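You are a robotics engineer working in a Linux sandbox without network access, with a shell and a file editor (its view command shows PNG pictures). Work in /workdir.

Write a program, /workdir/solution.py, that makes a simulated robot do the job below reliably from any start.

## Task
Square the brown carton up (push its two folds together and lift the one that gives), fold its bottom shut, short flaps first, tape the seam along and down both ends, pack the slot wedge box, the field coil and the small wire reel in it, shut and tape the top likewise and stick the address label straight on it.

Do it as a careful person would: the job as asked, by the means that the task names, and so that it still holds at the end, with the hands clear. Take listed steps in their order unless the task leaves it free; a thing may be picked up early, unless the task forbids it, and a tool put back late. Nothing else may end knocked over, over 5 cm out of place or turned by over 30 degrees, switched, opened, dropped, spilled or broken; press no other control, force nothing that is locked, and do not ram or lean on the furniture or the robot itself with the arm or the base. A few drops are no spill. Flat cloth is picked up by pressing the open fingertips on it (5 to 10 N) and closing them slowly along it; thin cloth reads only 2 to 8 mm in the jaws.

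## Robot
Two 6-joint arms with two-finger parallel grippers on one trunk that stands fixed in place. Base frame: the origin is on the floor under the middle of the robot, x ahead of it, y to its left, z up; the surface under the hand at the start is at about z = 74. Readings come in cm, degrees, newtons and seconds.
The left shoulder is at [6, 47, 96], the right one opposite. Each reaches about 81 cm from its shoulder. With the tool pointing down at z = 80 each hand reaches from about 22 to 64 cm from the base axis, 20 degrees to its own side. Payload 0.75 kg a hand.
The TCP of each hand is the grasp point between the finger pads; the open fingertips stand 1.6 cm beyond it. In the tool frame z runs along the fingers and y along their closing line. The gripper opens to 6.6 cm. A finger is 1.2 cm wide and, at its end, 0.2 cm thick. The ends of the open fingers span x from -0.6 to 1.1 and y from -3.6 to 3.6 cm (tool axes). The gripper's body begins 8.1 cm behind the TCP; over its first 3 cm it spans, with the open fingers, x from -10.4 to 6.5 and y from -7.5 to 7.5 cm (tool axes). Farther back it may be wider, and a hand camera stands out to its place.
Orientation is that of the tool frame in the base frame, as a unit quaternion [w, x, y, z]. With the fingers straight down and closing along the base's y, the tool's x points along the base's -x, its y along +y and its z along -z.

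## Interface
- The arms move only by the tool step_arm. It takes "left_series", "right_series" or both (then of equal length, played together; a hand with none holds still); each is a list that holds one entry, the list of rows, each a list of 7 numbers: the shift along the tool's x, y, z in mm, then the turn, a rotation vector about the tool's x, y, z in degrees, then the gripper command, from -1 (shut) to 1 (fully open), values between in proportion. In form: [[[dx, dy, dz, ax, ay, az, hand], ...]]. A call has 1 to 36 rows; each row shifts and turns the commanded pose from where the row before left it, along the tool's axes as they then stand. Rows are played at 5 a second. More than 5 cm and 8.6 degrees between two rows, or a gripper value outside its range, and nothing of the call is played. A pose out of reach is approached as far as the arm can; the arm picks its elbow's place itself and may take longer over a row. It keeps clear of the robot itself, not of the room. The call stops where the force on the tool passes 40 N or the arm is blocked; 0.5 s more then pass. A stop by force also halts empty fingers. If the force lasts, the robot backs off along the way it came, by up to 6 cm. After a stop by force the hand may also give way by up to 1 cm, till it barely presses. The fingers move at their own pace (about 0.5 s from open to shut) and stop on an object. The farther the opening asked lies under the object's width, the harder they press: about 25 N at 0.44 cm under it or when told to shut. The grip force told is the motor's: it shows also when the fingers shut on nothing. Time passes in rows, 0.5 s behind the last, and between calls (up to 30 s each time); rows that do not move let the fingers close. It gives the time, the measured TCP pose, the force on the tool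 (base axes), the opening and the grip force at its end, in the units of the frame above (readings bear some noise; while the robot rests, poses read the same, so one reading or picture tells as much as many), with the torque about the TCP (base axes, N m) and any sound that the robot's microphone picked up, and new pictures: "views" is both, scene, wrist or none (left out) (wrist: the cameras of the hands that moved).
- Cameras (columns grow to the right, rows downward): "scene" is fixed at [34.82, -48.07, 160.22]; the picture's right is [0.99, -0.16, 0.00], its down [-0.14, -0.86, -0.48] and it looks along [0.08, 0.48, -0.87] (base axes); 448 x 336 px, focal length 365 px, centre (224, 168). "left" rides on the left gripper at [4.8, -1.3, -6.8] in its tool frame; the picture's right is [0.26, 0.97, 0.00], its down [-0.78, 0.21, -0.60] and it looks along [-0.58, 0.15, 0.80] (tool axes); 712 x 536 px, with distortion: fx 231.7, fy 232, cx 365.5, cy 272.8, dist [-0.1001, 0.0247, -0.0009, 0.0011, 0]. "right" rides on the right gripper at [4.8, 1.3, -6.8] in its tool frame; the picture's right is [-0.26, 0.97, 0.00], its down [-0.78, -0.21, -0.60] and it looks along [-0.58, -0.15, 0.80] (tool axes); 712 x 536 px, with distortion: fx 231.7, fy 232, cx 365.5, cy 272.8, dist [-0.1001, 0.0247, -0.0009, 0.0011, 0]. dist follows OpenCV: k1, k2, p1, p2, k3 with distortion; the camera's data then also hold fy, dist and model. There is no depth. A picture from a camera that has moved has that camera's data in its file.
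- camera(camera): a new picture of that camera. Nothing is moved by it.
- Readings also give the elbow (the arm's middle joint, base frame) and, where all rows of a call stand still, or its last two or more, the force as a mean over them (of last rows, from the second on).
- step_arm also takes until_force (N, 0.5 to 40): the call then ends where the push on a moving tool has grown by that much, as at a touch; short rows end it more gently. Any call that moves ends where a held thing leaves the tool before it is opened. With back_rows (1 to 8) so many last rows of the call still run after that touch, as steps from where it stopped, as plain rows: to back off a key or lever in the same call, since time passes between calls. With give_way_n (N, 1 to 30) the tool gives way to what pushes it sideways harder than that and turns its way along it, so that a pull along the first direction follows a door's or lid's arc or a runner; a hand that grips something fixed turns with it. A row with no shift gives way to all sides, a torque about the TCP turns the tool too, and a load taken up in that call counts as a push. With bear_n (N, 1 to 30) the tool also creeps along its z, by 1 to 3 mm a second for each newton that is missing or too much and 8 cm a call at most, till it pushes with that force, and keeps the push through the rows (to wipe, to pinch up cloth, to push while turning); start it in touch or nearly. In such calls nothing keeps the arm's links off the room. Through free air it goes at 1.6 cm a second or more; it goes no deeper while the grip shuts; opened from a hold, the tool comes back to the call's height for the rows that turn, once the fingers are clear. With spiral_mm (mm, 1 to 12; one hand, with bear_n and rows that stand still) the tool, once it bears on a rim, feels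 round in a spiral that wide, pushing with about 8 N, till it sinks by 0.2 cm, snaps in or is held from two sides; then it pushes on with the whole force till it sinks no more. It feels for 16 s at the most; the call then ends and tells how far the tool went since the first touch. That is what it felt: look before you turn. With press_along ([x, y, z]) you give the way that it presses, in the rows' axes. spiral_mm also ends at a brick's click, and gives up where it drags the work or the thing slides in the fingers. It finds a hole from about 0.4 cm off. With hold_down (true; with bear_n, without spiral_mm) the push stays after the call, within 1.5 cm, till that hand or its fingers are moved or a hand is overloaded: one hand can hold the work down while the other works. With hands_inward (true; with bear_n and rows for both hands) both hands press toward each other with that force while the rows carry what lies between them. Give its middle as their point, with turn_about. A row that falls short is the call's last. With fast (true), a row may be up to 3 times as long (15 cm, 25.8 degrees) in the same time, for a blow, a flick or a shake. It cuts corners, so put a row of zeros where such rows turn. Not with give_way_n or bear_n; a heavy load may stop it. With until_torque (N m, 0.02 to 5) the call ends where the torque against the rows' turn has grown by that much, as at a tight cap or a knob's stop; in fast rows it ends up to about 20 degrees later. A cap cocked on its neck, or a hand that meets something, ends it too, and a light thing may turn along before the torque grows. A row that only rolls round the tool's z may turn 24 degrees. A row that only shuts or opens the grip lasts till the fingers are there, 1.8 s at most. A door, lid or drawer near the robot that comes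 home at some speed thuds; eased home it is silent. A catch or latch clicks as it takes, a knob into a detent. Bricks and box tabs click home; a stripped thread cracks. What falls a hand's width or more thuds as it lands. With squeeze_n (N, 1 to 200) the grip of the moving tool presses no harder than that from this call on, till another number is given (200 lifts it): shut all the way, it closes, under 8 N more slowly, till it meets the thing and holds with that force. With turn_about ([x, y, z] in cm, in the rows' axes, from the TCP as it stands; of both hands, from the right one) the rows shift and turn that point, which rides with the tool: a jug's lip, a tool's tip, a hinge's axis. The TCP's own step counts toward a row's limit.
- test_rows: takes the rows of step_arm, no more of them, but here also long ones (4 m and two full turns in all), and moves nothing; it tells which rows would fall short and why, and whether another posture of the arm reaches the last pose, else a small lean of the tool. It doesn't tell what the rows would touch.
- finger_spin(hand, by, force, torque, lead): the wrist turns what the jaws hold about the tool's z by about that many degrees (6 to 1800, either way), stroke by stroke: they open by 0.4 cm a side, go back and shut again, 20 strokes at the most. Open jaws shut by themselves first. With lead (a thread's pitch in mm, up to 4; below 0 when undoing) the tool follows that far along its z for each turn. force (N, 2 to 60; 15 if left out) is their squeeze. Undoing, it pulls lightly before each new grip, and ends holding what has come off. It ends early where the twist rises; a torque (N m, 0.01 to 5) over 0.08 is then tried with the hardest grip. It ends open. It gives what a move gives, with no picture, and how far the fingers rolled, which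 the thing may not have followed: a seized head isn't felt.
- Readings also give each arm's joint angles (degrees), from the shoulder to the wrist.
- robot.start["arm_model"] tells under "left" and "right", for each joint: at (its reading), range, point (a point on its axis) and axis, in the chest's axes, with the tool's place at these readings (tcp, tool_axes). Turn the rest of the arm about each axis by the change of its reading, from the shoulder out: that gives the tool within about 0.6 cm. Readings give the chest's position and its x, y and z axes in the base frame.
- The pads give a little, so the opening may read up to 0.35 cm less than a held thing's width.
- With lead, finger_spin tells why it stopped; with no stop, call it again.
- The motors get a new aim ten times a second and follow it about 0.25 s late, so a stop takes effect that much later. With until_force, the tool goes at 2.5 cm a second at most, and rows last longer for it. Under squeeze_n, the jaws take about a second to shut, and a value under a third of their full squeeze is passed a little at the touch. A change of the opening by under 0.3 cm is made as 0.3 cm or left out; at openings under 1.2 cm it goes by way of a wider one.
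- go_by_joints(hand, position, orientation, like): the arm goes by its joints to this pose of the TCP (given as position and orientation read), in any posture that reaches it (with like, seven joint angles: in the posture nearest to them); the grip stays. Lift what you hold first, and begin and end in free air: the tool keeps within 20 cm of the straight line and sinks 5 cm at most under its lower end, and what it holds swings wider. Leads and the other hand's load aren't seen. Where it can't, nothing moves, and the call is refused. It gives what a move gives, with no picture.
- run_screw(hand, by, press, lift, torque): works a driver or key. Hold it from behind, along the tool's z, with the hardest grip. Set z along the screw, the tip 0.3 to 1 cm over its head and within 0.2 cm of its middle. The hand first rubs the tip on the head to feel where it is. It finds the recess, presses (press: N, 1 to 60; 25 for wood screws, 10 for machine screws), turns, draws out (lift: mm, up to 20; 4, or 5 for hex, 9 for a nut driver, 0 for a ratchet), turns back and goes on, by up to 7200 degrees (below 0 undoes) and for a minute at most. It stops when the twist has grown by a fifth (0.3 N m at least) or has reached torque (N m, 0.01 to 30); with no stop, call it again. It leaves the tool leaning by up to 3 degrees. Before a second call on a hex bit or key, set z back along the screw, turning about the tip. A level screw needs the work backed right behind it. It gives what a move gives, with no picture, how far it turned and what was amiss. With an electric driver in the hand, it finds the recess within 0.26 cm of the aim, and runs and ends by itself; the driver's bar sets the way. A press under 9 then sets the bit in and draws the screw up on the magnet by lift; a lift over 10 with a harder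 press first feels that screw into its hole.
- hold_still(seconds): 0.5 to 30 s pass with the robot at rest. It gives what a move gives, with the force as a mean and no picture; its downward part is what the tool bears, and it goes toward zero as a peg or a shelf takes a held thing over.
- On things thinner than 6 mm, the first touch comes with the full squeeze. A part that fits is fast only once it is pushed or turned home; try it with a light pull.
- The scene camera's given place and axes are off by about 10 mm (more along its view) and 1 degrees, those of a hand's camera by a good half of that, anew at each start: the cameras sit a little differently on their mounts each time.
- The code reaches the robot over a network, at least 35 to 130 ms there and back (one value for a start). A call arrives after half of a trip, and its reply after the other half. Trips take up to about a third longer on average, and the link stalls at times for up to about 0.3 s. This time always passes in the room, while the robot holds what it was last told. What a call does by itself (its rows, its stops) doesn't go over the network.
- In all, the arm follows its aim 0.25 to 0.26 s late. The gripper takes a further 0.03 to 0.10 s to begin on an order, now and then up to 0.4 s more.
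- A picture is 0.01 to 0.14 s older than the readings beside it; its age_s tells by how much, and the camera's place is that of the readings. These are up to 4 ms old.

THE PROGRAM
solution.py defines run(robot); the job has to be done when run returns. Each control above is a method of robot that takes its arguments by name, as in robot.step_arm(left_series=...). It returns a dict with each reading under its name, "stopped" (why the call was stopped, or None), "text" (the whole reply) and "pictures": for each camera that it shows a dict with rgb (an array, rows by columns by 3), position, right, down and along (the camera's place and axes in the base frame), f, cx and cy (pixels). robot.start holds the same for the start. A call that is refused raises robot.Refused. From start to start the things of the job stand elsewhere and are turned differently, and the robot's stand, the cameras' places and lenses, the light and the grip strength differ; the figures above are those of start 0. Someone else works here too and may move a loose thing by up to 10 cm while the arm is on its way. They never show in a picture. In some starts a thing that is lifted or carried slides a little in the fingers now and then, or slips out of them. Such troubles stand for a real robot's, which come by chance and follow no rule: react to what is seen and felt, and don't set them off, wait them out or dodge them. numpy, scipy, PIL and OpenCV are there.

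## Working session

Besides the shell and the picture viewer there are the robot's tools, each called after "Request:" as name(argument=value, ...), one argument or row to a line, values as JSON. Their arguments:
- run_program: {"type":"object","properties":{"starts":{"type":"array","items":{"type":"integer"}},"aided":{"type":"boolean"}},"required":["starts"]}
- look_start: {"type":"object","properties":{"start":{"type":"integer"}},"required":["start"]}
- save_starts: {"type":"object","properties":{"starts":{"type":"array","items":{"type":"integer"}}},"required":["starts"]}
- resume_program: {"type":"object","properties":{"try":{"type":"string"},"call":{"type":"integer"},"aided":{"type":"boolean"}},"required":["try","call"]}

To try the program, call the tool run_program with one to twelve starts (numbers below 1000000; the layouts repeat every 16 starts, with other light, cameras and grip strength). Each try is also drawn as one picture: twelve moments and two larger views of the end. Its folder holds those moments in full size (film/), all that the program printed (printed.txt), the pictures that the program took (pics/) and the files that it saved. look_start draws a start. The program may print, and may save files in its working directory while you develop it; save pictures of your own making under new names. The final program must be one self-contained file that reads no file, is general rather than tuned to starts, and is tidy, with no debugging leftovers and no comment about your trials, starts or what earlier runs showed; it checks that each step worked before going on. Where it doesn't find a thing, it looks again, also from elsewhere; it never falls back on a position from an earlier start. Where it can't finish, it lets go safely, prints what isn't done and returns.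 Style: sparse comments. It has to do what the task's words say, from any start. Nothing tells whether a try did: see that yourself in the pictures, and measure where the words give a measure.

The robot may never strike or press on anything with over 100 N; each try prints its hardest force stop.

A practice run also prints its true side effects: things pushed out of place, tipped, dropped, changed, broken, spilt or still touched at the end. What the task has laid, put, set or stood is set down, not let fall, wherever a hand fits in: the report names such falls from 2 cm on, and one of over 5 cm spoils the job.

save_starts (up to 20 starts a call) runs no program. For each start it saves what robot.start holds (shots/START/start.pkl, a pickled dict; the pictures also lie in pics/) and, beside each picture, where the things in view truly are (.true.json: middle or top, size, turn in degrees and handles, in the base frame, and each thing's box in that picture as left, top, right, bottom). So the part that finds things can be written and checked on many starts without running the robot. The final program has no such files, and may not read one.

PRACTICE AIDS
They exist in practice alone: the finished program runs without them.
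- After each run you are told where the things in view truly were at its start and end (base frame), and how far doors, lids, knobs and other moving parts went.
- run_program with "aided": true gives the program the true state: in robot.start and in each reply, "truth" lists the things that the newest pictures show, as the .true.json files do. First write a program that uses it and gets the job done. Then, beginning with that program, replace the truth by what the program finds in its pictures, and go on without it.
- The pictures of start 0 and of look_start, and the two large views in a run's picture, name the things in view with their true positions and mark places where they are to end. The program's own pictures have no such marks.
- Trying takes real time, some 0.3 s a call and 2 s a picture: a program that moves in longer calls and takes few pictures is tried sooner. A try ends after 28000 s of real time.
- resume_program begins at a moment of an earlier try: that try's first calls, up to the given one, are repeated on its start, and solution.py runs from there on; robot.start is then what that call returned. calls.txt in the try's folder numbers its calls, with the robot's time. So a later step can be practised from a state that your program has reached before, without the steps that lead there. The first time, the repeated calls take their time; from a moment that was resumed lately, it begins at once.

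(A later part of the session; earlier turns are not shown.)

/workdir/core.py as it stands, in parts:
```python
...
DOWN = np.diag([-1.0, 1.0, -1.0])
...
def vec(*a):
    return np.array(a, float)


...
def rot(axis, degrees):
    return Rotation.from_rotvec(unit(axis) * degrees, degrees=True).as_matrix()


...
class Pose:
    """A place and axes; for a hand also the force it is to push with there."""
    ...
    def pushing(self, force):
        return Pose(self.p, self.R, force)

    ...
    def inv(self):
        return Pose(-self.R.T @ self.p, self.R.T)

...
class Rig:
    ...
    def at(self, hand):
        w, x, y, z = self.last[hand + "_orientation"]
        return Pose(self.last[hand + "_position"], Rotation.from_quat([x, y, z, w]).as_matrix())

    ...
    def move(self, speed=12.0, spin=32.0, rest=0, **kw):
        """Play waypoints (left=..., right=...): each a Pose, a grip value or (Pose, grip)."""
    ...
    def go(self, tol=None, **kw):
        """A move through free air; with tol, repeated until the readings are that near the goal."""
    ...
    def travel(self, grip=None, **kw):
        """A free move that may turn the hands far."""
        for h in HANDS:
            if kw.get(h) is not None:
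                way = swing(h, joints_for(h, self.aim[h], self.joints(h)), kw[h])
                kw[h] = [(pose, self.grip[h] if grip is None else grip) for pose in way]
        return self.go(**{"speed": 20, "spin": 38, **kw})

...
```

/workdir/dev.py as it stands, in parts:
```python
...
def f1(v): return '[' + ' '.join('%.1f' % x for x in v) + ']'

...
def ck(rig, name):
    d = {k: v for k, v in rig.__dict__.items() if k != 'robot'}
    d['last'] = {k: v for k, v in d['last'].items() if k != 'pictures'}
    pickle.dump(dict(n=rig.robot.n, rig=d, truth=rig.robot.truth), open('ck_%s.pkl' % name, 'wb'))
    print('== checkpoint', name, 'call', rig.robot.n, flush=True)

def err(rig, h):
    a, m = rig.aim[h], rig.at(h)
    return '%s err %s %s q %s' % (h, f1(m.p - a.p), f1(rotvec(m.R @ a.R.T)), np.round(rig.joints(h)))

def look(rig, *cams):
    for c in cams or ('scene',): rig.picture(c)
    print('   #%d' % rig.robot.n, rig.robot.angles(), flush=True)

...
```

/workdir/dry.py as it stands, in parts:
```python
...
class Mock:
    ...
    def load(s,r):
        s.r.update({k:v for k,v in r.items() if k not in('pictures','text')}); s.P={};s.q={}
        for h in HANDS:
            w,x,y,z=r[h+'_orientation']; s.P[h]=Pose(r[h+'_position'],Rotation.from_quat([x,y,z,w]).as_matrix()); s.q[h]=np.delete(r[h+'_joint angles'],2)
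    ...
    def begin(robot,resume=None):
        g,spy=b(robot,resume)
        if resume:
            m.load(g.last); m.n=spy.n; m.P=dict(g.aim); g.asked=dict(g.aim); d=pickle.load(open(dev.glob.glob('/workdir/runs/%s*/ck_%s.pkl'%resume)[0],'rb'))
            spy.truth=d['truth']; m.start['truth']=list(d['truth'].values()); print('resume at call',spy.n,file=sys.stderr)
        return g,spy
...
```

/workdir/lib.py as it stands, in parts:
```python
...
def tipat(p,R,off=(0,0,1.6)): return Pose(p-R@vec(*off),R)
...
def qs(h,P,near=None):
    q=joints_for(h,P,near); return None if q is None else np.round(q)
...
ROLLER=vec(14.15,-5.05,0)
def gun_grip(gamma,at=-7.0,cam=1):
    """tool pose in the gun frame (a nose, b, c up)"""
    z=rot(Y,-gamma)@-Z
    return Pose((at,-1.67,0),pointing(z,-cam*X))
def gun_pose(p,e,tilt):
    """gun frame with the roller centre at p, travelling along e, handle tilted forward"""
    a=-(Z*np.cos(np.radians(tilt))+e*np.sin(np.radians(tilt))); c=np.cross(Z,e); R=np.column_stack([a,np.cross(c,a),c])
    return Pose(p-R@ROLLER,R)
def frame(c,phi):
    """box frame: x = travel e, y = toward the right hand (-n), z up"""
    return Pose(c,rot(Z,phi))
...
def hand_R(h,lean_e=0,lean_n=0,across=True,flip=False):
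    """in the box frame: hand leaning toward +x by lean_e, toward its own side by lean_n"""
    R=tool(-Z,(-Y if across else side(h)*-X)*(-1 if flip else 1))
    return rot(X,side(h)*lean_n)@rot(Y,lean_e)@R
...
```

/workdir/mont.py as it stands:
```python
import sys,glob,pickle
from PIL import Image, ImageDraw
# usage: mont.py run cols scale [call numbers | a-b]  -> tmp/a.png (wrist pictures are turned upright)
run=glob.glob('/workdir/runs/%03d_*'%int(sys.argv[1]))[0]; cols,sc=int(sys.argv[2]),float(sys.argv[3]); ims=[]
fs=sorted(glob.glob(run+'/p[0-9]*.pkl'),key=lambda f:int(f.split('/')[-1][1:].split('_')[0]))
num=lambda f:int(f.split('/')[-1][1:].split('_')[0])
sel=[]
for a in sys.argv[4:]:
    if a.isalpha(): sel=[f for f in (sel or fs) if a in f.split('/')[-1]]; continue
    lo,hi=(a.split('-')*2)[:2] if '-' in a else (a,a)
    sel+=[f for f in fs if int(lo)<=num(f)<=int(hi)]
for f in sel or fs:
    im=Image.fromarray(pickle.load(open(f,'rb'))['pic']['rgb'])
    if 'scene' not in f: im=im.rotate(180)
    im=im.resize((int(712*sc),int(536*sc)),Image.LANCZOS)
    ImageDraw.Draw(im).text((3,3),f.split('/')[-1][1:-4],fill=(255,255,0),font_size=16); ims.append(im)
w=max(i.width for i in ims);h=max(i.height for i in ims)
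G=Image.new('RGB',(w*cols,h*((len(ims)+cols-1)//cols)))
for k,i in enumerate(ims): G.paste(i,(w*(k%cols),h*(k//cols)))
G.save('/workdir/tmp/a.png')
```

Request:
resume_program(
  try="024_start8",
  call=141,
  aided=true,
)

```text
start 8: the program ran to its end; ended at 171 s after 21 calls; force stops 0; side effects: none; picture: runs/025_start8/film.png
truly, at the start (base frame, cm): brown carton middle [46.4, 6.7, 74.2], turned -86.0 degrees; slot wedge box middle [42.7, 32.4, 76.1], turned -86.0 degrees; brown carton inside top [42.0, 6.4, 81.8], turned -86.0 degrees; field coil middle [51.3, 37.8, 76.2], turned -86.0 degrees; small wire reel middle [52.0, 28.0, 76.5], turned -86.0 degrees; address label middle [35.3, -33.2, 81.5], turned -82.0 degrees; packing board middle [47.5, 32.7, 74.3], turned -86.0 degrees; brown carton back bottom flap middle [38.6, -8.8, 75.1], turned to 0.0 degrees (shut 90.0, open 0.0); brown carton back wall middle [47.5, -8.2, 75.1], turned to 178.0 degrees (shut 90.0, open 0.0); brown carton front bottom flap middle [37.6, 6.1, 74.2], turned to 0.0 degrees (shut 90.0, open 0.0); brown carton left bottom flap middle [37.8, 9.2, 74.8], turned to 0.0 degrees (shut 90.0, open 0.0); brown carton left wall middle [46.2, 9.8, 74.8], turned to 2.0 degrees (shut 90.0, open 0.0); label feeder middle [38.6, -32.7, 77.7], turned -82.0 degrees; brown carton back top flap middle [56.4, -7.6, 75.1], turned to 0.0 degrees (shut 90.0, open 0.0); brown carton left top flap middle [54.7, 10.4, 74.8], turned to 0.0 degrees (shut 90.0, open 0.0); brown carton front top flap middle [55.3, 7.4, 74.2], turned to 0.0 degrees (shut 90.0, open 0.0)
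truly, at the end (base frame, cm): brown carton middle [37.2, -8.2, 86.6], turned -10.0 degrees; slot wedge box middle [44.6, 35.0, 76.1], turned -96.0 degrees; brown carton inside top [38.5, -0.7, 91.1], turned -10.0 degrees; field coil middle [54.0, 38.8, 76.2], turned -96.0 degrees; small wire reel middle [53.0, 29.1, 76.5], turned -97.0 degrees; address label middle [35.3, -33.2, 81.5], turned -82.0 degrees; brown carton front bottom flap middle [37.7, -5.6, 94.5], turned to 44.0 degrees (shut 90.0, open 0.0); brown carton back bottom flap middle [40.0, 4.2, 94.4], turned to 44.4 degrees (shut 90.0, open 0.0); brown carton left bottom flap middle [32.0, 0.3, 91.1], turned to 93.8 degrees (shut 90.0, open 0.0); brown carton right bottom flap middle [45.6, -1.7, 91.3], turned to 89.6 degrees (shut 90.0, open 0.0); brown carton back wall middle [40.5, 6.8, 86.6], turned to 92.6 degrees (shut 90.0, open 0.0); brown carton left wall middle [28.3, 1.2, 86.6], turned to 87.4 degrees (shut 90.0, open 0.0); brown carton front top flap middle [37.2, -8.2, 77.8], turned to 0.7 degrees (shut 90.0, open 0.0); brown carton back top flap middle [40.5, 6.7, 77.8], turned to 0.9 degrees (shut 90.0, open 0.0); brown carton left top flap middle [28.4, 1.2, 78.2], turned to 0.4 degrees (shut 90.0, open 0.0); label feeder middle [38.6, -32.7, 77.7], turned -82.0 degrees
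truly, parts that move: brown carton back bottom flap turns from 90 (shut) to 0 (open) degrees: 0 at the start, 0 to 90.2 on the way, 44.4 at the end; brown carton back wall turns from 90 (shut) to 0 (open) degrees: 178 at the start, 91.8 to 178 on the way, 92.6 at the end; brown carton front bottom flap turns from 90 (shut) to 0 (open) degrees: 0 at the start, 0 to 89.5 on the way, 44 at the end; brown carton left bottom flap turns from 90 (shut) to 0 (open) degrees: 0 at the start, 0 to 167.5 on the way, 93.8 at the end; brown carton left wall turns from 90 (shut) to 0 (open) degrees: 2 at the start, 2 to 88.2 on the way, 87.4 at the end; brown carton back top flap turns from 90 (shut) to 0 (open) degrees: 0 at the start, 0 to 2.1 on the way, 0.9 at the end; brown carton left top flap turns from 90 (shut) to 0 (open) degrees: 0 at the start, 0 to 0.4 on the way, 0.4 at the end; brown carton front top flap turns from 90 (shut) to 0 (open) degrees: 0 at the start, -0.2 to 1.3 on the way, 0.7 at the end
#142 mv t=148.9 | L[28.9 9.1 101.8] F[6 -13 2] w6.6
#143 mv t=152.7 | R[45.5 -3.0 101.2] F[-14 -19 -8] w6.6
#144 mv t=155.1 | R[45.5 -3.3 90.3] F[-13 -16 0] w6.6
   #145 baw=92.3 frbf=1.5 frtf=1.1 lebf=93.9 lew=87.7 ribf=123.2 ritf=1 riw=87.7 | carton [35.3 -8.2 86.6] yaw -16 tilt 90
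#146 mv t=156.1 | R[45.8 -3.2 90.4] F[-13 -15 1] w4.1
   #147 batf=1.9 baw=92.4 frbf=1.5 lebf=93.9 lew=87.6 ribf=132.7 ritf=1 riw=87.6 | carton [34.9 -8.1 86.7] yaw -15 tilt 90
#148 mv t=157.3 | R[46.9 -3.5 90.7] F[-15 -16 3] w2.0
   #149 batf=2.1 baw=92.6 frbf=1.5 lebf=93.8 lew=87.4 ribf=153.1 ritf=1 riw=87.4 | carton [34.9 -8.0 86.9] yaw -15 tilt 90
#150 mv t=158.4 | R[45.3 -3.3 89.5] F[17 20 0] w6.6
#151 mv t=159.9 | R[45.3 -3.4 101.2] F[0 0 -5] w6.6
   #152 batf=1.1 baw=92.6 frbf=1.4 lebf=93.8 lew=87.4 ribf=92.4 ritf=1 riw=87.4 | carton [36.0 -8.3 86.6] yaw -15 tilt 90
== checkpoint a call 152
#153 mv t=165.4 | L[38.7 9.9 106.8] F[-11 8 -5] w0.0 | R[38.0 -11.7 106.7] F[11 10 5] w0.0
#154 mv t=166.8 | L[38.8 9.9 98.6] F[1 -1 5] w0.0 | R[37.9 -12.0 98.7] F[1 1 5] w0.0
#155 mv t=168.5 | L[38.2 4.3 96.8] F[-7 14 3] w0.0 | R[40.8 -6.2 96.5] F[-10 -15 2] w0.0
   #156 babf=51.9 batf=1.3 baw=92.6 frbf=56 lebf=93.8 lew=87.4 ribf=91.2 ritf=1 riw=87.4 | carton [37.3 -8.2 86.6] yaw -13 tilt 90
#157 mv t=169.7 | L[38.1 3.4 94.0] F[4 2 9] w0.0 | R[41.1 -5.0 93.9] F[3 -2 9] w0.0
   #158 babf=90.2 batf=1.5 baw=92.6 frbf=89.5 lebf=93.8 lew=87.4 ribf=91.2 riw=87.4 | carton [37.4 -8.1 86.6] yaw -13 tilt 90
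#159 mv t=171.1 | L[36.6 2.4 102.5] F[1 -1 -5] w0.0 | R[39.9 -4.3 102.5] F[2 2 -6] w0.0
   #162 babf=44.4 baw=92.6 frbf=44 lebf=93.8 lew=87.4 ribf=89.6 | carton [37.2 -8.2 86.6] yaw -10 tilt 90
== checkpoint b call 162
```

```bash
cd /workdir && python3 mont.py 25 3 0.8 160-162; cat > /tmp/g.py <<'EOF'
import json,glob
for s in (8,0,3):
  for f in glob.glob('shots/%d/pics/*.true.json'%s):
    d=json.load(open(f))
    T=d if isinstance(d,list) else d.get('things',d)
    for t in T:
        if 'gun' in t['name']: print(s,f[-25:],t)
EOF
python3 /tmp/g.py
```

```text
(no output)
```

View /workdir/tmp/a.png

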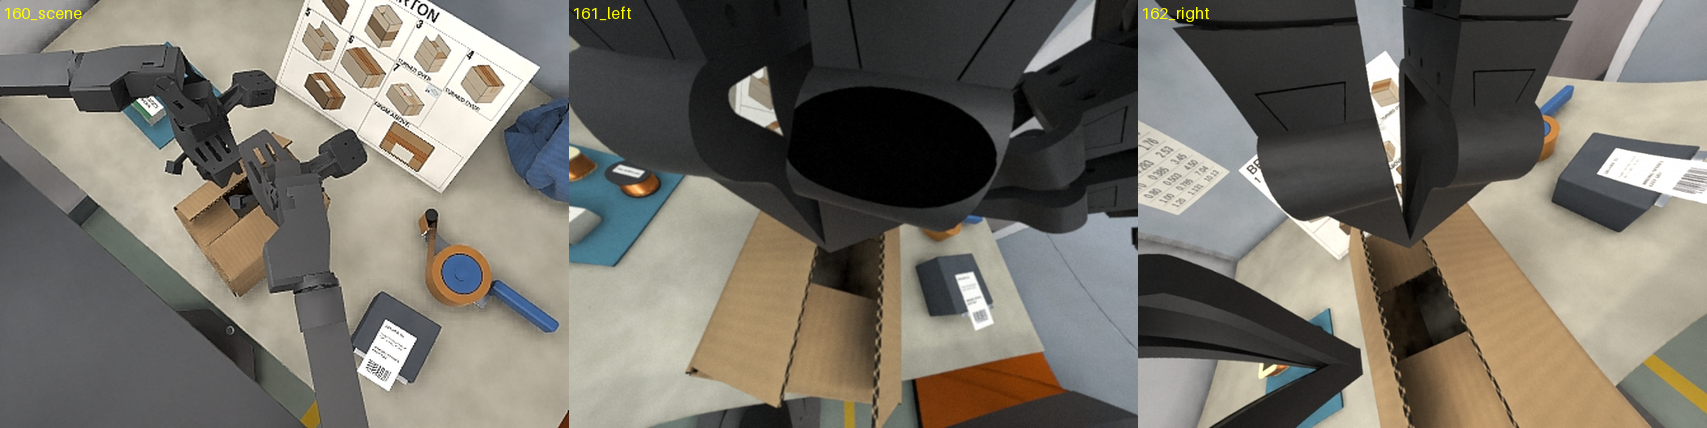

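```bash
cd /workdir && python3 - <<'EOF'
import json,glob,pickle
for s in range(16):
  for f in glob.glob('shots/%d/pics/*scene.true.json'%s):
    d=json.load(open(f))
    T=d if isinstance(d,list) else d.get('things',d)
    for t in T:
        if 'gun' in t['name']: print(s,t)
for r in ('018','025'):
  for f in glob.glob('runs/%s*/ck_*.pkl'%r):
    d=pickle.load(open(f,'rb')); print(f,d['truth'].get('blue tape gun'))
EOF
ls runs/018*/ runs/018*/pics; cat runs/018*/printed.txt | head -40
```

```text
11 {'name': 'blue tape gun', 'centre': [55.7, -35.9, 76.9], 'size': [30.7, 12.5, 5.8], 'yaw': 89.0, 'tilt': 0, 'foot_top_z': [74.0, 79.8], 'handles': [[57.3, -45.3, 76.9]], 'box': [242, 38, 323, 99]}
runs/018_start8/ck_a.pkl {'name': 'blue tape gun', 'centre': [56.9, -39.2, 76.9], 'size': [30.7, 12.5, 5.8], 'yaw': 92.0, 'tilt': 0, 'foot_top_z': [74.0, 79.8], 'handles': [[58.9, -48.5, 76.9]]}
runs/025_start8/ck_b.pkl None
runs/025_start8/ck_a.pkl None
runs/018_start8/:
calls.txt
ck_a.pkl
film
film.png
p002_right.pkl
p003_scene.pkl
p005_right.pkl
p007_right.pkl
p009_right.pkl
p012_right.pkl
p014_right.pkl
pics
printed.txt
solution.py

runs/018_start8/pics:
000_left.json
000_left.png
000_right.json
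000_right.png
000_scene.json
000_scene.png
002_right.json
002_right.png
003_scene.json
003_scene.png
005_right.json
005_right.png
007_right.json
007_right.png
009_right.json
009_right.png
013_right.json
013_right.png
016_right.json
016_right.png
#1 mv t=2.2 | R[45.1 -35.2 98.0] F[-6 -2 -3] w6.6
   #3 baw=178 lew=2 riw=2 | carton [46.4 6.7 74.2] yaw -86 tilt 0 pe gun [56.9 -39.2 76.9] yaw 92 tilt 0
{'name': 'blue tape gun', 'centre': [56.9, -39.2, 76.9], 'size': [30.7, 12.5, 5.8], 'yaw': 92.0, 'tilt': 0, 'foot_top_z': [74.0, 79.8], 'handles': [[58.9, -48.5, 76.9]]}
#4 mv t=3.9 | R[47.6 -36.0 87.8] F[-12 -3 0] w6.6
   #5 baw=178 lew=2 riw=2 | carton [46.4 6.7 74.2] yaw -86 tilt 0 pe gun [56.9 -39.2 76.9] yaw 92 tilt 0
#6 mv t=5.3 | R[51.9 -29.2 83.9] F[-17 -7 1] w6.6
   #7 baw=178 lew=2 riw=2 | carton [46.4 6.7 74.2] yaw -86 tilt 0 pe gun [56.9 -39.2 76.9] yaw 92 tilt 0
#8 mv t=6.7 | R[45.6 -28.0 80.8] F[22 5 -2] w6.6
   #9 baw=178 lew=2 riw=2 | carton [46.4 6.7 74.2] yaw -86 tilt 0 pe gun [56.9 -39.2 76.9] yaw 92 tilt 0
#10 mv t=8.5 | R[43.0 -26.6 91.9] F[1 -1 -8] w6.6
#11 mv t=10.7 | R[26.0 -32.7 90.4] F[8 5 -2] w6.6
   #12 baw=178 lew=2 | carton [46.4 6.7 74.2] yaw -86 tilt 0 pe gun [56.9 -39.2 76.9] yaw 92 tilt 0
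#13 mv t=13.9 | R[52.6 -47.4 92.6] F[-14 0 -3] w6.6
   #14 lew=2 | carton [46.4 6.7 74.2] yaw -86 tilt 0 pe gun [56.9 -39.2 76.9] yaw 92 tilt 0
== checkpoint a call 14
```

```bash
cd /workdir && cat > exp.py <<'EOF'
from lib import *
def gunsay(g,spy):
    t=spy.fresh.get('blue tape gun'); print('   gun',t and {k:t[k] for k in ('centre','yaw','tilt','foot_top_z','handles') if k in t}, err(g,'right'), g.last['right_wrist_torque'],g.last['right_grasp_force'])
def run(robot):
    g,spy=begin(robot,('025','b'))
    G=Pose((56.9,-39.2,76.9),rot(Z,92))
    P=G@gun_grip(0,-5.5)
    g.travel(grip=.3,right=P+10*Z,left=Pose((36,18,106),DOWN)); g.go(tol=.25,right=P+5*Z)
    look(g,'scene','right'); gunsay(g,spy)
    g.go(right=P,speed=6,tol=.25)
    ck(g,'a')
    g.move(right=-1.,rest=3); look(g,'right'); gunsay(g,spy)
    g.move(right=P+4*Z,speed=4); look(g,'scene','right'); gunsay(g,spy)
    g.move(right=P+12*Z,speed=6); look(g,'scene','right'); gunsay(g,spy)
    g.move(right=P+25*Z,speed=6); look(g,'scene','right'); gunsay(g,spy)
    ck(g,'b')
EOF
python3 dry.py 8
```

```text
dry ok: calls 178 rows 59resume at call 162
```

Request:
resume_program(
  try="025_start8",
  call=162,
  aided=true,
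)

```text
start 8: the program ran to its end; ended at 188 s after 16 calls; force stops 0; side effects: pk gun is still touched; picture: runs/026_start8/film.png
truly, at the start (base frame, cm): brown carton middle [46.4, 6.7, 74.2], turned -86.0 degrees; slot wedge box middle [42.7, 32.4, 76.1], turned -86.0 degrees; brown carton inside top [42.0, 6.4, 81.8], turned -86.0 degrees; field coil middle [51.3, 37.8, 76.2], turned -86.0 degrees; small wire reel middle [52.0, 28.0, 76.5], turned -86.0 degrees; address label middle [35.3, -33.2, 81.5], turned -82.0 degrees; packing board middle [47.5, 32.7, 74.3], turned -86.0 degrees; brown carton back bottom flap middle [38.6, -8.8, 75.1], turned to 0.0 degrees (shut 90.0, open 0.0); brown carton back wall middle [47.5, -8.2, 75.1], turned to 178.0 degrees (shut 90.0, open 0.0); brown carton front bottom flap middle [37.6, 6.1, 74.2], turned to 0.0 degrees (shut 90.0, open 0.0); brown carton left bottom flap middle [37.8, 9.2, 74.8], turned to 0.0 degrees (shut 90.0, open 0.0); brown carton left wall middle [46.2, 9.8, 74.8], turned to 2.0 degrees (shut 90.0, open 0.0); label feeder middle [38.6, -32.7, 77.7], turned -82.0 degrees; brown carton back top flap middle [56.4, -7.6, 75.1], turned to 0.0 degrees (shut 90.0, open 0.0); brown carton left top flap middle [54.7, 10.4, 74.8], turned to 0.0 degrees (shut 90.0, open 0.0); brown carton front top flap middle [55.3, 7.4, 74.2], turned to 0.0 degrees (shut 90.0, open 0.0)
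truly, at the end (base frame, cm): brown carton middle [37.2, -8.2, 86.6], turned -10.0 degrees; slot wedge box middle [44.6, 35.0, 76.1], turned -96.0 degrees; brown carton inside top [38.5, -0.7, 91.1], turned -10.0 degrees; field coil middle [54.0, 38.8, 76.2], turned -96.0 degrees; small wire reel middle [53.0, 29.1, 76.5], turned -97.0 degrees; address label middle [35.3, -33.2, 81.5], turned -82.0 degrees; blue tape gun middle [57.3, -39.4, 100.7], turned 88.0 degrees; brown carton back bottom flap middle [40.0, 4.2, 94.4], turned to 44.4 degrees (shut 90.0, open 0.0); brown carton back wall middle [40.5, 6.8, 86.6], turned to 92.6 degrees (shut 90.0, open 0.0); brown carton left bottom flap middle [32.0, 0.3, 91.1], turned to 93.8 degrees (shut 90.0, open 0.0); brown carton right bottom flap middle [45.6, -1.7, 91.3], turned to 89.6 degrees (shut 90.0, open 0.0); brown carton front bottom flap middle [37.7, -5.6, 94.5], turned to 44.0 degrees (shut 90.0, open 0.0); brown carton left wall middle [28.3, 1.2, 86.6], turned to 87.4 degrees (shut 90.0, open 0.0); brown carton back top flap middle [40.5, 6.7, 77.8], turned to 0.9 degrees (shut 90.0, open 0.0); brown carton right wall middle [49.4, -2.6, 86.6], turned to 87.4 degrees (shut 90.0, open 0.0); label feeder middle [38.6, -32.7, 77.7], turned -82.0 degrees
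truly, parts that move: brown carton back bottom flap turns from 90 (shut) to 0 (open) degrees: 0 at the start, 0 to 90.2 on the way, 44.4 at the end; brown carton back wall turns from 90 (shut) to 0 (open) degrees: 178 at the start, 92.3 to 178 on the way, 92.6 at the end; brown carton front bottom flap turns from 90 (shut) to 0 (open) degrees: 0 at the start, 0 to 89.5 on the way, 44 at the end; brown carton left bottom flap turns from 90 (shut) to 0 (open) degrees: 0 at the start, 0 to 98.5 on the way, 93.8 at the end; brown carton left wall turns from 90 (shut) to 0 (open) degrees: 2 at the start, 2 to 87.7 on the way, 87.4 at the end; brown carton back top flap turns from 90 (shut) to 0 (open) degrees: 0 at the start, 0 to 2.1 on the way, 0.9 at the end; brown carton left top flap turns from 90 (shut) to 0 (open) degrees: 0 at the start, 0 to 0.4 on the way, 0.4 at the end; brown carton front top flap turns from 90 (shut) to 0 (open) degrees: 0 at the start, -0.2 to 1.1 on the way, 0.7 at the end
#163 mv t=176.7 | L[36.0 17.9 106.1] F[10 -11 2] w4.3 | R[58.9 -44.7 87.0] F[-17 -0 -2] w4.3
#164 mv t=177.9 | R[58.7 -44.6 81.9] F[3 -0 5] w4.3
   #166 babf=44.4 baw=92.6 frbf=44 lebf=93.8 lew=87.4 ribf=89.6 riw=87.4 | carton [37.2 -8.2 86.6] yaw -10 tilt 90 pe gun [56.9 -39.2 76.9] yaw 92 tilt 0
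   gun {'centre': [56.9, -39.2, 76.9], 'yaw': 92.0, 'tilt': 0, 'foot_top_z': [74.0, 79.8], 'handles': [[58.9, -48.5, 76.9]]} right err [0.0 0.0 0.0] [0.0 0.0 0.0] q [  3.  44.  69.  -0.  67. -90.] [0.07, 0.3, -0.05] 0.2
#167 mv t=179.6 | R[58.7 -44.6 76.9] F[3 1 3] w4.3
== checkpoint a call 167
#168 mv t=180.9 | R[58.7 -44.6 76.9] F[7 1 8] w2.2
   #169 babf=44.4 baw=92.6 frbf=44 lebf=93.8 lew=87.4 ribf=89.6 riw=87.4 | carton [37.2 -8.2 86.6] yaw -10 tilt 90 pe gun [56.9 -39.2 76.9] yaw 92 tilt 0
   gun {'centre': [56.9, -39.2, 76.9], 'yaw': 92.0, 'tilt': 0, 'foot_top_z': [74.0, 79.8], 'handles': [[58.9, -48.5, 76.9]]} right err [-0.0 -0.0 -0.0] [0.0 0.0 0.0] q [  2.  49.  70.   0.  61. -90.] [0.14, 0.69, 0.08] 33.0
#170 mv t=182.5 | R[58.4 -44.9 79.6] F[2 -0 -12] w2.2
   #172 babf=44.4 baw=92.6 frbf=44 lebf=93.8 lew=87.4 ribf=89.6 riw=87.4 | carton [37.2 -8.2 86.6] yaw -10 tilt 90 pe gun [56.7 -39.5 79.2] yaw 91 tilt 5
   gun {'centre': [56.7, -39.5, 79.2], 'yaw': 91.0, 'tilt': 5, 'foot_top_z': [75.1, 83.4], 'handles': [[58.5, -48.8, 80.0]]} right err [-0.4 -0.2 -1.3] [-0.4 1.0 -0.1] q [  2.  46.  69.  -0.  66. -89.] [-0.17, -0.38, -0.03] 32.9
#173 mv t=184.6 | R[58.6 -44.9 87.6] F[3 0 -11] w2.2
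   #175 babf=44.4 baw=92.6 frbf=44 lebf=93.8 lew=87.4 ribf=89.6 riw=87.4 | carton [37.2 -8.2 86.6] yaw -10 tilt 90 pe gun [57.0 -39.5 87.1] yaw 90 tilt 6
   gun {'centre': [57.0, -39.5, 87.1], 'yaw': 90.0, 'tilt': 6, 'foot_top_z': [82.7, 91.6], 'handles': [[58.7, -48.8, 88.1]]} right err [-0.2 -0.2 -1.3] [-0.4 1.2 -0.2] q [  2.  40.  64.  -0.  77. -89.] [-0.22, -0.35, -0.02] 33.5
#176 mv t=187.5 | R[58.7 -44.8 101.3] F[-24 -0 -13] w2.2
   #178 babf=44.4 baw=92.6 frbf=44 lebf=93.8 lew=87.4 ribf=89.6 riw=87.4 | carton [37.2 -8.2 86.6] yaw -10 tilt 90 pe gun [57.3 -39.4 100.7] yaw 88 tilt 7
   gun {'centre': [57.3, -39.4, 100.7], 'yaw': 88.0, 'tilt': 7, 'foot_top_z': [95.9, 105.5], 'handles': [[58.6, -48.7, 101.8]]} right err [-0.1 -0.2 -0.6] [-0.4 0.4 -0.2] q [  2.  39.  40.  -0. 101. -89.] [-0.35, -0.34, 0.03] 33.0
== checkpoint b call 178
```

```bash
cd /workdir && python3 mont.py 26 3 1 166-178
```

```text
(no output)
```

View /workdir/tmp/a.png

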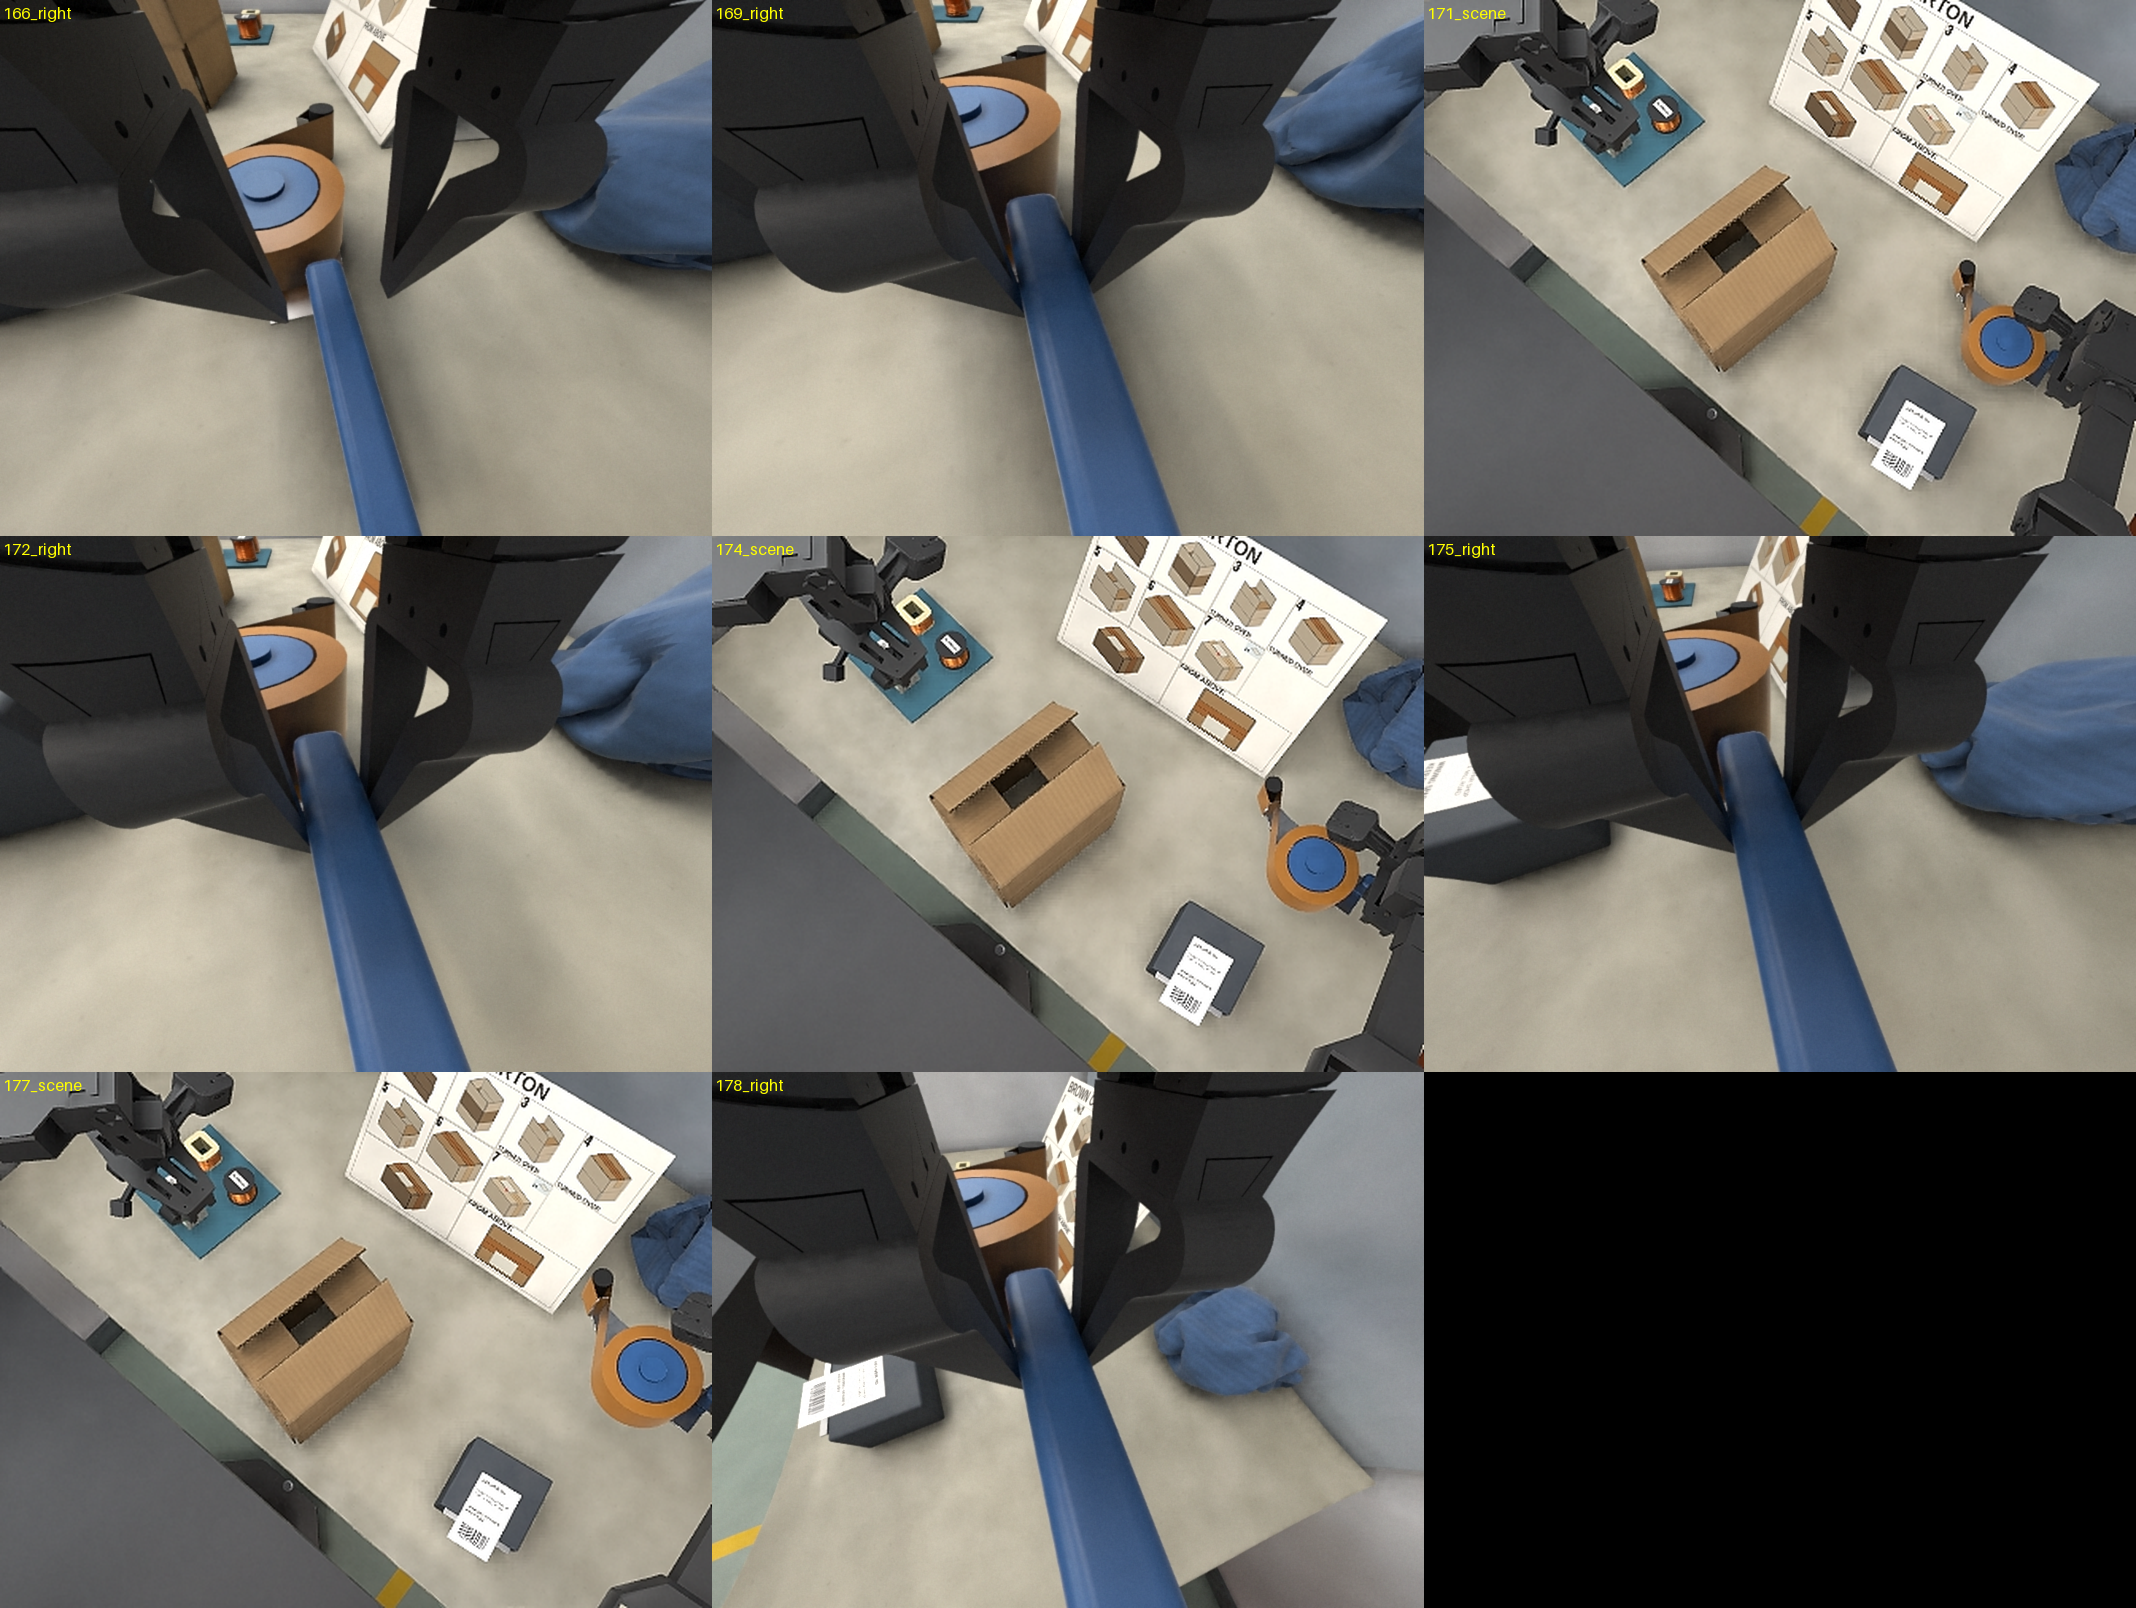

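```bash
cd /workdir && python3 - <<'EOF'
from lib import *
for phi,c in ((170,(38.8,-.7,0)),(180,(38.8,-.7,0))):
  B=frame(c,phi); e=B.R[:,0]
  for top in (91.9,84.5):
    print(phi,top)
    for x,dz,t in ((-14,-5,0),(-11.9,-5,0),(-11.9,-5,20),(-11.9,0,10),(-10,1.2,10),(0,1.2,20),(10,1.2,35),(11.9,0,45),(11.9,-5,45),(11.9,-5,10),(16,0,10)):
        P=gun_pose(B@vec(x,0,top+dz),e,t)@gun_grip(0,-5.5)
        print(x,dz,t,P.p,qs('right',P),qs('right',P,np.array([0,0,0,0,-50,90.])))
EOF
```

```text
170 91.9
-14 -5 0 [ 55.9  -3.7 106.6] [ 27.  39.  69. 103.  55.  68.] [ 27.  39.  69. 103.  55.  68.]
-11.9 -5 0 [ 53.8  -3.4 106.6] [ 28.  36.  75. 105.  54.  65.] [ 28.  36.  75. -75. -54. 245.]
-11.9 -5 20 [ 47.   -2.2 106.5] [ 34.  26.  91. 114.  52.  34.] [ 34.  26.  91. -66. -52. 214.]
-11.9 0 10 [ 50.4  -2.8 111.8] [ 31.  27.  79. 103.  51.  59.] [ 31.  27.  79. -77. -51. 239.]
-10 1.2 10 [ 48.6  -2.4 113. ] [ 32.  24.  82. 104.  49.  59.] [ 32.  24.  82. -76. -49. 239.]
0 1.2 20 [ 35.3  -0.1 112.7] [ 46.   8. 106. 121.  40.  31.] [ 46.   8. 106. -59. -40. 211.]
10 1.2 35 [ 20.6   2.5 111.1] [ 70.  -0. 120. 160.  31. -17.] [ 70.  -0. 120. -20. -31. 163.]
11.9 0 45 [ 15.8   3.4 108.2] [ 78.   2. 124. 177.  36. -43.] [ 78.   2. 124.  -3. -36. 137.]
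11.9 -5 45 [ 15.8   3.4 103.2] [ 78.   9. 127. 178.  46. -43.] [ 78.   9. 127.  -2. -46. 137.]
11.9 -5 10 [ 27.    1.4 106.8] [ 59.   7. 120. 147.  42.  16.] [ 59.   7. 120. -33. -42. 196.]
16 0 10 [ 23.    2.1 111.8] [ 65.  -0. 118. 151.  31.  15.] [ 65.  -0. 118. -29. -31. 195.]
170 84.5
-14 -5 0 [55.9 -3.7 99.2] [ 27.  45.  72. 109.  58.  57.] [ 27.  45.  72. -71. -58. 237.]
-11.9 -5 0 [53.8 -3.4 99.2] [ 28.  42.  78. 112.  58.  53.] [ 28.  42.  78. -68. -58. 233.]
-11.9 -5 20 [47.  -2.2 99.1] [ 34.  34.  94. 121.  57.  23.] [ 34.  34.  94. -59. -57. 203.]
-11.9 0 10 [ 50.4  -2.8 104.4] [ 31.  32.  85. 112.  54.  46.] [ 31.  32.  85. -68. -54. 226.]
-10 1.2 10 [ 48.6  -2.4 105.6] [ 32.  29.  88. 113.  53.  45.] [ 32.  29.  88. -67. -53. 225.]
0 1.2 20 [ 35.3  -0.1 105.3] [ 46.  15. 112. 132.  48.  16.] [ 46.  15. 112. -48. -48. 196.]
10 1.2 35 [ 20.6   2.5 103.7] [ 70.   9. 126. 165.  45. -25.] [ 70.   9. 126. -15. -45. 155.]
11.9 0 45 [ 15.8   3.4 100.8] [ 78.  13. 128. 178.  51. -44.] [ 78.  13. 128.  -2. -51. 136.]
11.9 -5 45 [15.8  3.4 95.8] [ 78.  21. 129. 178.  60. -44.] [ 78.  21. 129.  -2. -60. 136.]
11.9 -5 10 [27.   1.4 99.4] [ 59.  18. 123. 153.  54.   6.] [ 59.  18. 123. -27. -54. 186.]
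16 0 10 [ 23.    2.1 104.4] [ 65.   8. 124. 159.  45.   5.] [ 65.   8. 124. -21. -45. 185.]
180 91.9
-14 -5 0 [ 56.2  -0.7 106.6] [28. 50. 47. 94. 63. 81.] [28. 50. 47. 94. 63. 81.]
-11.9 -5 0 [ 54.1  -0.7 106.6] [29. 45. 57. 97. 62. 76.] [29. 45. 57. 97. 62. 76.]
-11.9 -5 20 [ 47.2  -0.7 106.5] [ 33.  33.  80. 104.  60.  44.] [ 33.  33.  80. -76. -60. 224.]
-11.9 0 10 [ 50.6  -0.7 111.8] [31. 35. 64. 96. 60. 69.] [31. 35. 64. 96. 60. 69.]
-10 1.2 10 [ 48.7  -0.7 113. ] [32. 31. 69. 96. 59. 68.] [32. 31. 69. 96. 59. 68.]
0 1.2 20 [ 35.3  -0.7 112.7] [ 42.  11. 101. 109.  52.  41.] [ 42.  11. 101. -71. -52. 221.]
10 1.2 35 [ 20.3  -0.7 111.1] [ 61.  -4. 124. 133.  41.   4.] [ 61.  -4. 124. -47. -41. 184.]
11.9 0 45 [ 15.4  -0.7 108.2] [ 70.  -4. 131. 149.  41. -21.] [ 70.  -4. 131. -31. -41. 159.]
11.9 -5 45 [ 15.4  -0.7 103.2] [ 70.   4. 134. 154.  51. -28.] [ 70.   4. 134. -26. -51. 152.]
11.9 -5 10 [ 26.8  -0.7 106.8] [ 52.   7. 120. 127.  51.  29.] [ 52.   7. 120. -53. -51. 209.]
16 0 10 [ 22.7  -0.7 111.8] [ 58.  -2. 121. 127.  42.  35.] [ 58.  -2. 121. -53. -42. 215.]
180 84.5
-14 -5 0 [56.2 -0.7 99.2] [28. 55. 52. 99. 64. 70.] [28. 55. 52. 99. 64. 70.]
-11.9 -5 0 [54.1 -0.7 99.2] [ 29.  51.  61. 102.  64.  65.] [ 29.  51.  61. 102.  64.  65.]
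-11.9 -5 20 [47.2 -0.7 99.1] [ 33.  39.  83. 109.  63.  33.] [ 33.  39.  83. -71. -63. 213.]
-11.9 0 10 [ 50.6  -0.7 104.4] [ 31.  40.  71. 102.  62.  56.] [ 31.  40.  71. -78. -62. 236.]
-10 1.2 10 [ 48.7  -0.7 105.6] [ 32.  36.  76. 103.  61.  55.] [ 32.  36.  76. -77. -61. 235.]
0 1.2 20 [ 35.3  -0.7 105.3] [ 42.  18. 107. 118.  57.  26.] [ 42.  18. 107. -62. -57. 206.]
10 1.2 35 [ 20.3  -0.7 103.7] [ 61.   6. 130. 143.  52. -10.] [ 61.   6. 130. -37. -52. 170.]
11.9 0 45 [ 15.4  -0.7 100.8] [ 70.   8. 135. 156.  56. -31.] [ 70.   8. 135. -24. -56. 149.]
11.9 -5 45 [15.4 -0.7 95.8] [ 70.  18. 136. 158.  66. -36.] [ 70.  18. 136. -22. -66. 144.]
11.9 -5 10 [26.8 -0.7 99.4] [ 52.  18. 124. 135.  61.  17.] [ 52.  18. 124. -45. -61. 197.]
16 0 10 [ 22.7  -0.7 104.4] [ 58.   7. 127. 137.  52.  19.] [ 58.   7. 127. -43. -52. 199.]
```

```bash
cd /workdir && cat >> lib.py <<'EOF'
def gunsay(g,spy,B=None):
    t=spy.fresh.get('blue tape gun')
    if t is None: print('   gun unseen'); return
    print('   gun',{k:t[k] for k in ('centre','yaw','tilt','handles') if k in t}, err(g,'right'), g.last['right_wrist_torque'])
    if B is not None:
        G=g.at('right')@GRIP.inv(); print('   read: centre',f1(G.p),'handle',f1(G@vec(-9.4,-1.67,0)),'roller in box',f1(B.inv()@(G@ROLLER)))
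GRIP=gun_grip(0,-5.5)
EOF
cat > exp.py <<'EOF'
from lib import *
def run(robot):
    g,spy=begin(robot,('026','b'))
    B=frame((38.85,-.7,0),169.8); e=B.R[:,0]; top=91.9
    def L(x,z,lean=35): return B@tipat(vec(x,0,z),hand_R('left',lean,0,across=True))
    def G(x,dz,t,n=0): return gun_pose(B@vec(x,n,top+dz),e,t)@GRIP
    g.travel(left=L(-1,top+9),grip=1.); g.go(left=L(-1,top+6),tol=.25)
    g.move(left=[L(-1,top+.3),L(-1,top+.1).pushing(-8*Z)],speed=5); look(g,'scene','left')
    g.travel(right=G(-15,2,10)+vec(-2,-14,0),spin=25,speed=12); 
    g.go(right=[G(-14.5,2,10),G(-14.5,-4,10)],speed=8,tol=.3)
    look(g,'left','right','scene'); gunsay(g,spy,B)
    ck(g,'a')
EOF
python3 dry.py 8
```

```text
dry ok: calls 189 rows 81resume at call 178
```

Request:
resume_program(
  try="026_start8",
  call=178,
  aided=true,
)

```text
start 8: the program ran to its end; ended at 210 s after 14 calls; force stops 0; side effects: pk carton back bottom is still touched; pk carton front bottom is still touched; pk gun is still touched; picture: runs/027_start8/film.png
truly, at the start (base frame, cm): brown carton middle [46.4, 6.7, 74.2], turned -86.0 degrees; slot wedge box middle [42.7, 32.4, 76.1], turned -86.0 degrees; brown carton inside top [42.0, 6.4, 81.8], turned -86.0 degrees; field coil middle [51.3, 37.8, 76.2], turned -86.0 degrees; small wire reel middle [52.0, 28.0, 76.5], turned -86.0 degrees; address label middle [35.3, -33.2, 81.5], turned -82.0 degrees; packing board middle [47.5, 32.7, 74.3], turned -86.0 degrees; brown carton back bottom flap middle [38.6, -8.8, 75.1], turned to 0.0 degrees (shut 90.0, open 0.0); brown carton back wall middle [47.5, -8.2, 75.1], turned to 178.0 degrees (shut 90.0, open 0.0); brown carton front bottom flap middle [37.6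, 6.1, 74.2], turned to 0.0 degrees (shut 90.0, open 0.0); brown carton left bottom flap middle [37.8, 9.2, 74.8], turned to 0.0 degrees (shut 90.0, open 0.0); brown carton left wall middle [46.2, 9.8, 74.8], turned to 2.0 degrees (shut 90.0, open 0.0); label feeder middle [38.6, -32.7, 77.7], turned -82.0 degrees; brown carton back top flap middle [56.4, -7.6, 75.1], turned to 0.0 degrees (shut 90.0, open 0.0); brown carton left top flap middle [54.7, 10.4, 74.8], turned to 0.0 degrees (shut 90.0, open 0.0); brown carton front top flap middle [55.3, 7.4, 74.2], turned to 0.0 degrees (shut 90.0, open 0.0)
truly, at the end (base frame, cm): brown carton middle [37.2, -8.1, 86.6], turned -10.0 degrees; slot wedge box middle [44.6, 35.0, 76.1], turned -96.0 degrees; brown carton inside top [38.5, -0.5, 91.1], turned -10.0 degrees; field coil middle [54.0, 38.8, 76.2], turned -96.0 degrees; small wire reel middle [53.0, 29.1, 76.5], turned -97.0 degrees; address label middle [35.3, -33.2, 81.5], turned -82.0 degrees; brown carton front bottom flap middle [37.9, -4.3, 91.8], turned to 89.1 degrees (shut 90.0, open 0.0); brown carton back bottom flap middle [39.9, 3.2, 92.0], turned to 85.3 degrees (shut 90.0, open 0.0); brown carton right bottom flap middle [45.7, -1.6, 91.3], turned to 89.6 degrees (shut 90.0, open 0.0); blue tape gun middle [53.9, -2.2, 101.2], turned -29.0 degrees; brown carton left bottom flap middle [32.1, 0.5, 91.1], turned to 93.7 degrees (shut 90.0, open 0.0); brown carton right wall middle [49.4, -2.4, 86.6], turned to 87.4 degrees (shut 90.0, open 0.0); brown carton left wall middle [28.3, 1.3, 86.6], turned to 87.4 degrees (shut 90.0, open 0.0); brown carton front top flap middle [37.2, -8.1, 77.8], turned to -0.1 degrees (shut 90.0, open 0.0); brown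 carton back top flap middle [40.5, 6.8, 77.8], turned to 1.9 degrees (shut 90.0, open 0.0); brown carton right top flap middle [49.3, -2.4, 78.2], turned to 1.0 degrees (shut 90.0, open 0.0)
truly, parts that move: brown carton back bottom flap turns from 90 (shut) to 0 (open) degrees: 0 at the start, 0 to 85.3 on the way, 85.3 at the end; brown carton back wall turns from 90 (shut) to 0 (open) degrees: 178 at the start, 92.6 to 178 on the way, 92.6 at the end; brown carton front bottom flap turns from 90 (shut) to 0 (open) degrees: 0 at the start, 0 to 89.1 on the way, 89.1 at the end; brown carton left bottom flap turns from 90 (shut) to 0 (open) degrees: 0 at the start, 0 to 93.8 on the way, 93.7 at the end; brown carton left wall turns from 90 (shut) to 0 (open) degrees: 2 at the start, 2 to 87.4 on the way, 87.4 at the end; brown carton back top flap turns from 90 (shut) to 0 (open) degrees: 0 at the start, 0 to 1.9 on the way, 1.9 at the end; brown carton left top flap turns from 90 (shut) to 0 (open) degrees: 0 at the start, 0 to 0.4 on the way, 0.4 at the end; brown carton front top flap turns from 90 (shut) to 0 (open) degrees: 0 at the start, -0.1 to 0.7 on the way, -0.1 at the end
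#179 mv t=190.6 | L[38.8 -0.8 102.5] F[-5 10 -2] w6.6
#180 mv t=191.5 | L[38.9 -0.7 99.2] F[1 -2 5] w6.6
#181 mv t=193.9 | L[39.1 -0.7 93.4] F[-0 2 10] w6.5
   #183 babf=83.9 batf=1.7 frbf=86.8 lebf=93.8 lew=87.4 ribf=89.5 ritf=1 riw=87.4 | carton [37.2 -8.1 86.6] yaw -10 tilt 90 pe gun [57.3 -39.4 100.7] yaw 88 tilt 7
#184 mv t=199.2 | R[55.0 -30.4 106.8] F[23 1 -0] w2.2
#185 mv t=204.4 | R[51.5 -17.2 112.4] F[18 4 -6] w2.2
#186 mv t=207.6 | R[53.0 -3.2 108.5] F[2 1 1] w2.2
#187 mv t=208.4 | R[53.3 -3.4 108.1] F[0 1 0] w2.2
#188 mv t=209.1 | R[53.2 -3.5 107.6] F[4 1 0] w2.2
#189 mv t=209.9 | R[53.4 -3.5 107.9] F[-12 -9 -5] w2.2
   #192 babf=85.3 batf=1.9 frbf=89.1 lebf=93.7 lew=87.4 ribf=89.6 ritf=1 riw=87.4 | carton [37.2 -8.1 86.6] yaw -10 tilt 90 pe gun [53.9 -2.2 101.2] yaw -29 tilt 87
   gun {'centre': [53.9, -2.2, 101.2], 'yaw': -29.0, 'tilt': 87, 'handles': [[50.9, -1.3, 110.2]]} right err [0.0 0.0 0.0] [0.0 0.0 0.0] q [ 29.  33.  76. 105.  53.  55.] [0.19, -0.1, 0.26]
   read: centre [55.9 -4.0 102.8] handle [52.7 -3.4 111.7] roller in box [-14.9 0.2 88.0]
== checkpoint a call 192
```

```bash
cd /workdir && python3 mont.py 27 3 0.8 190-192
```

```text
(no output)
```

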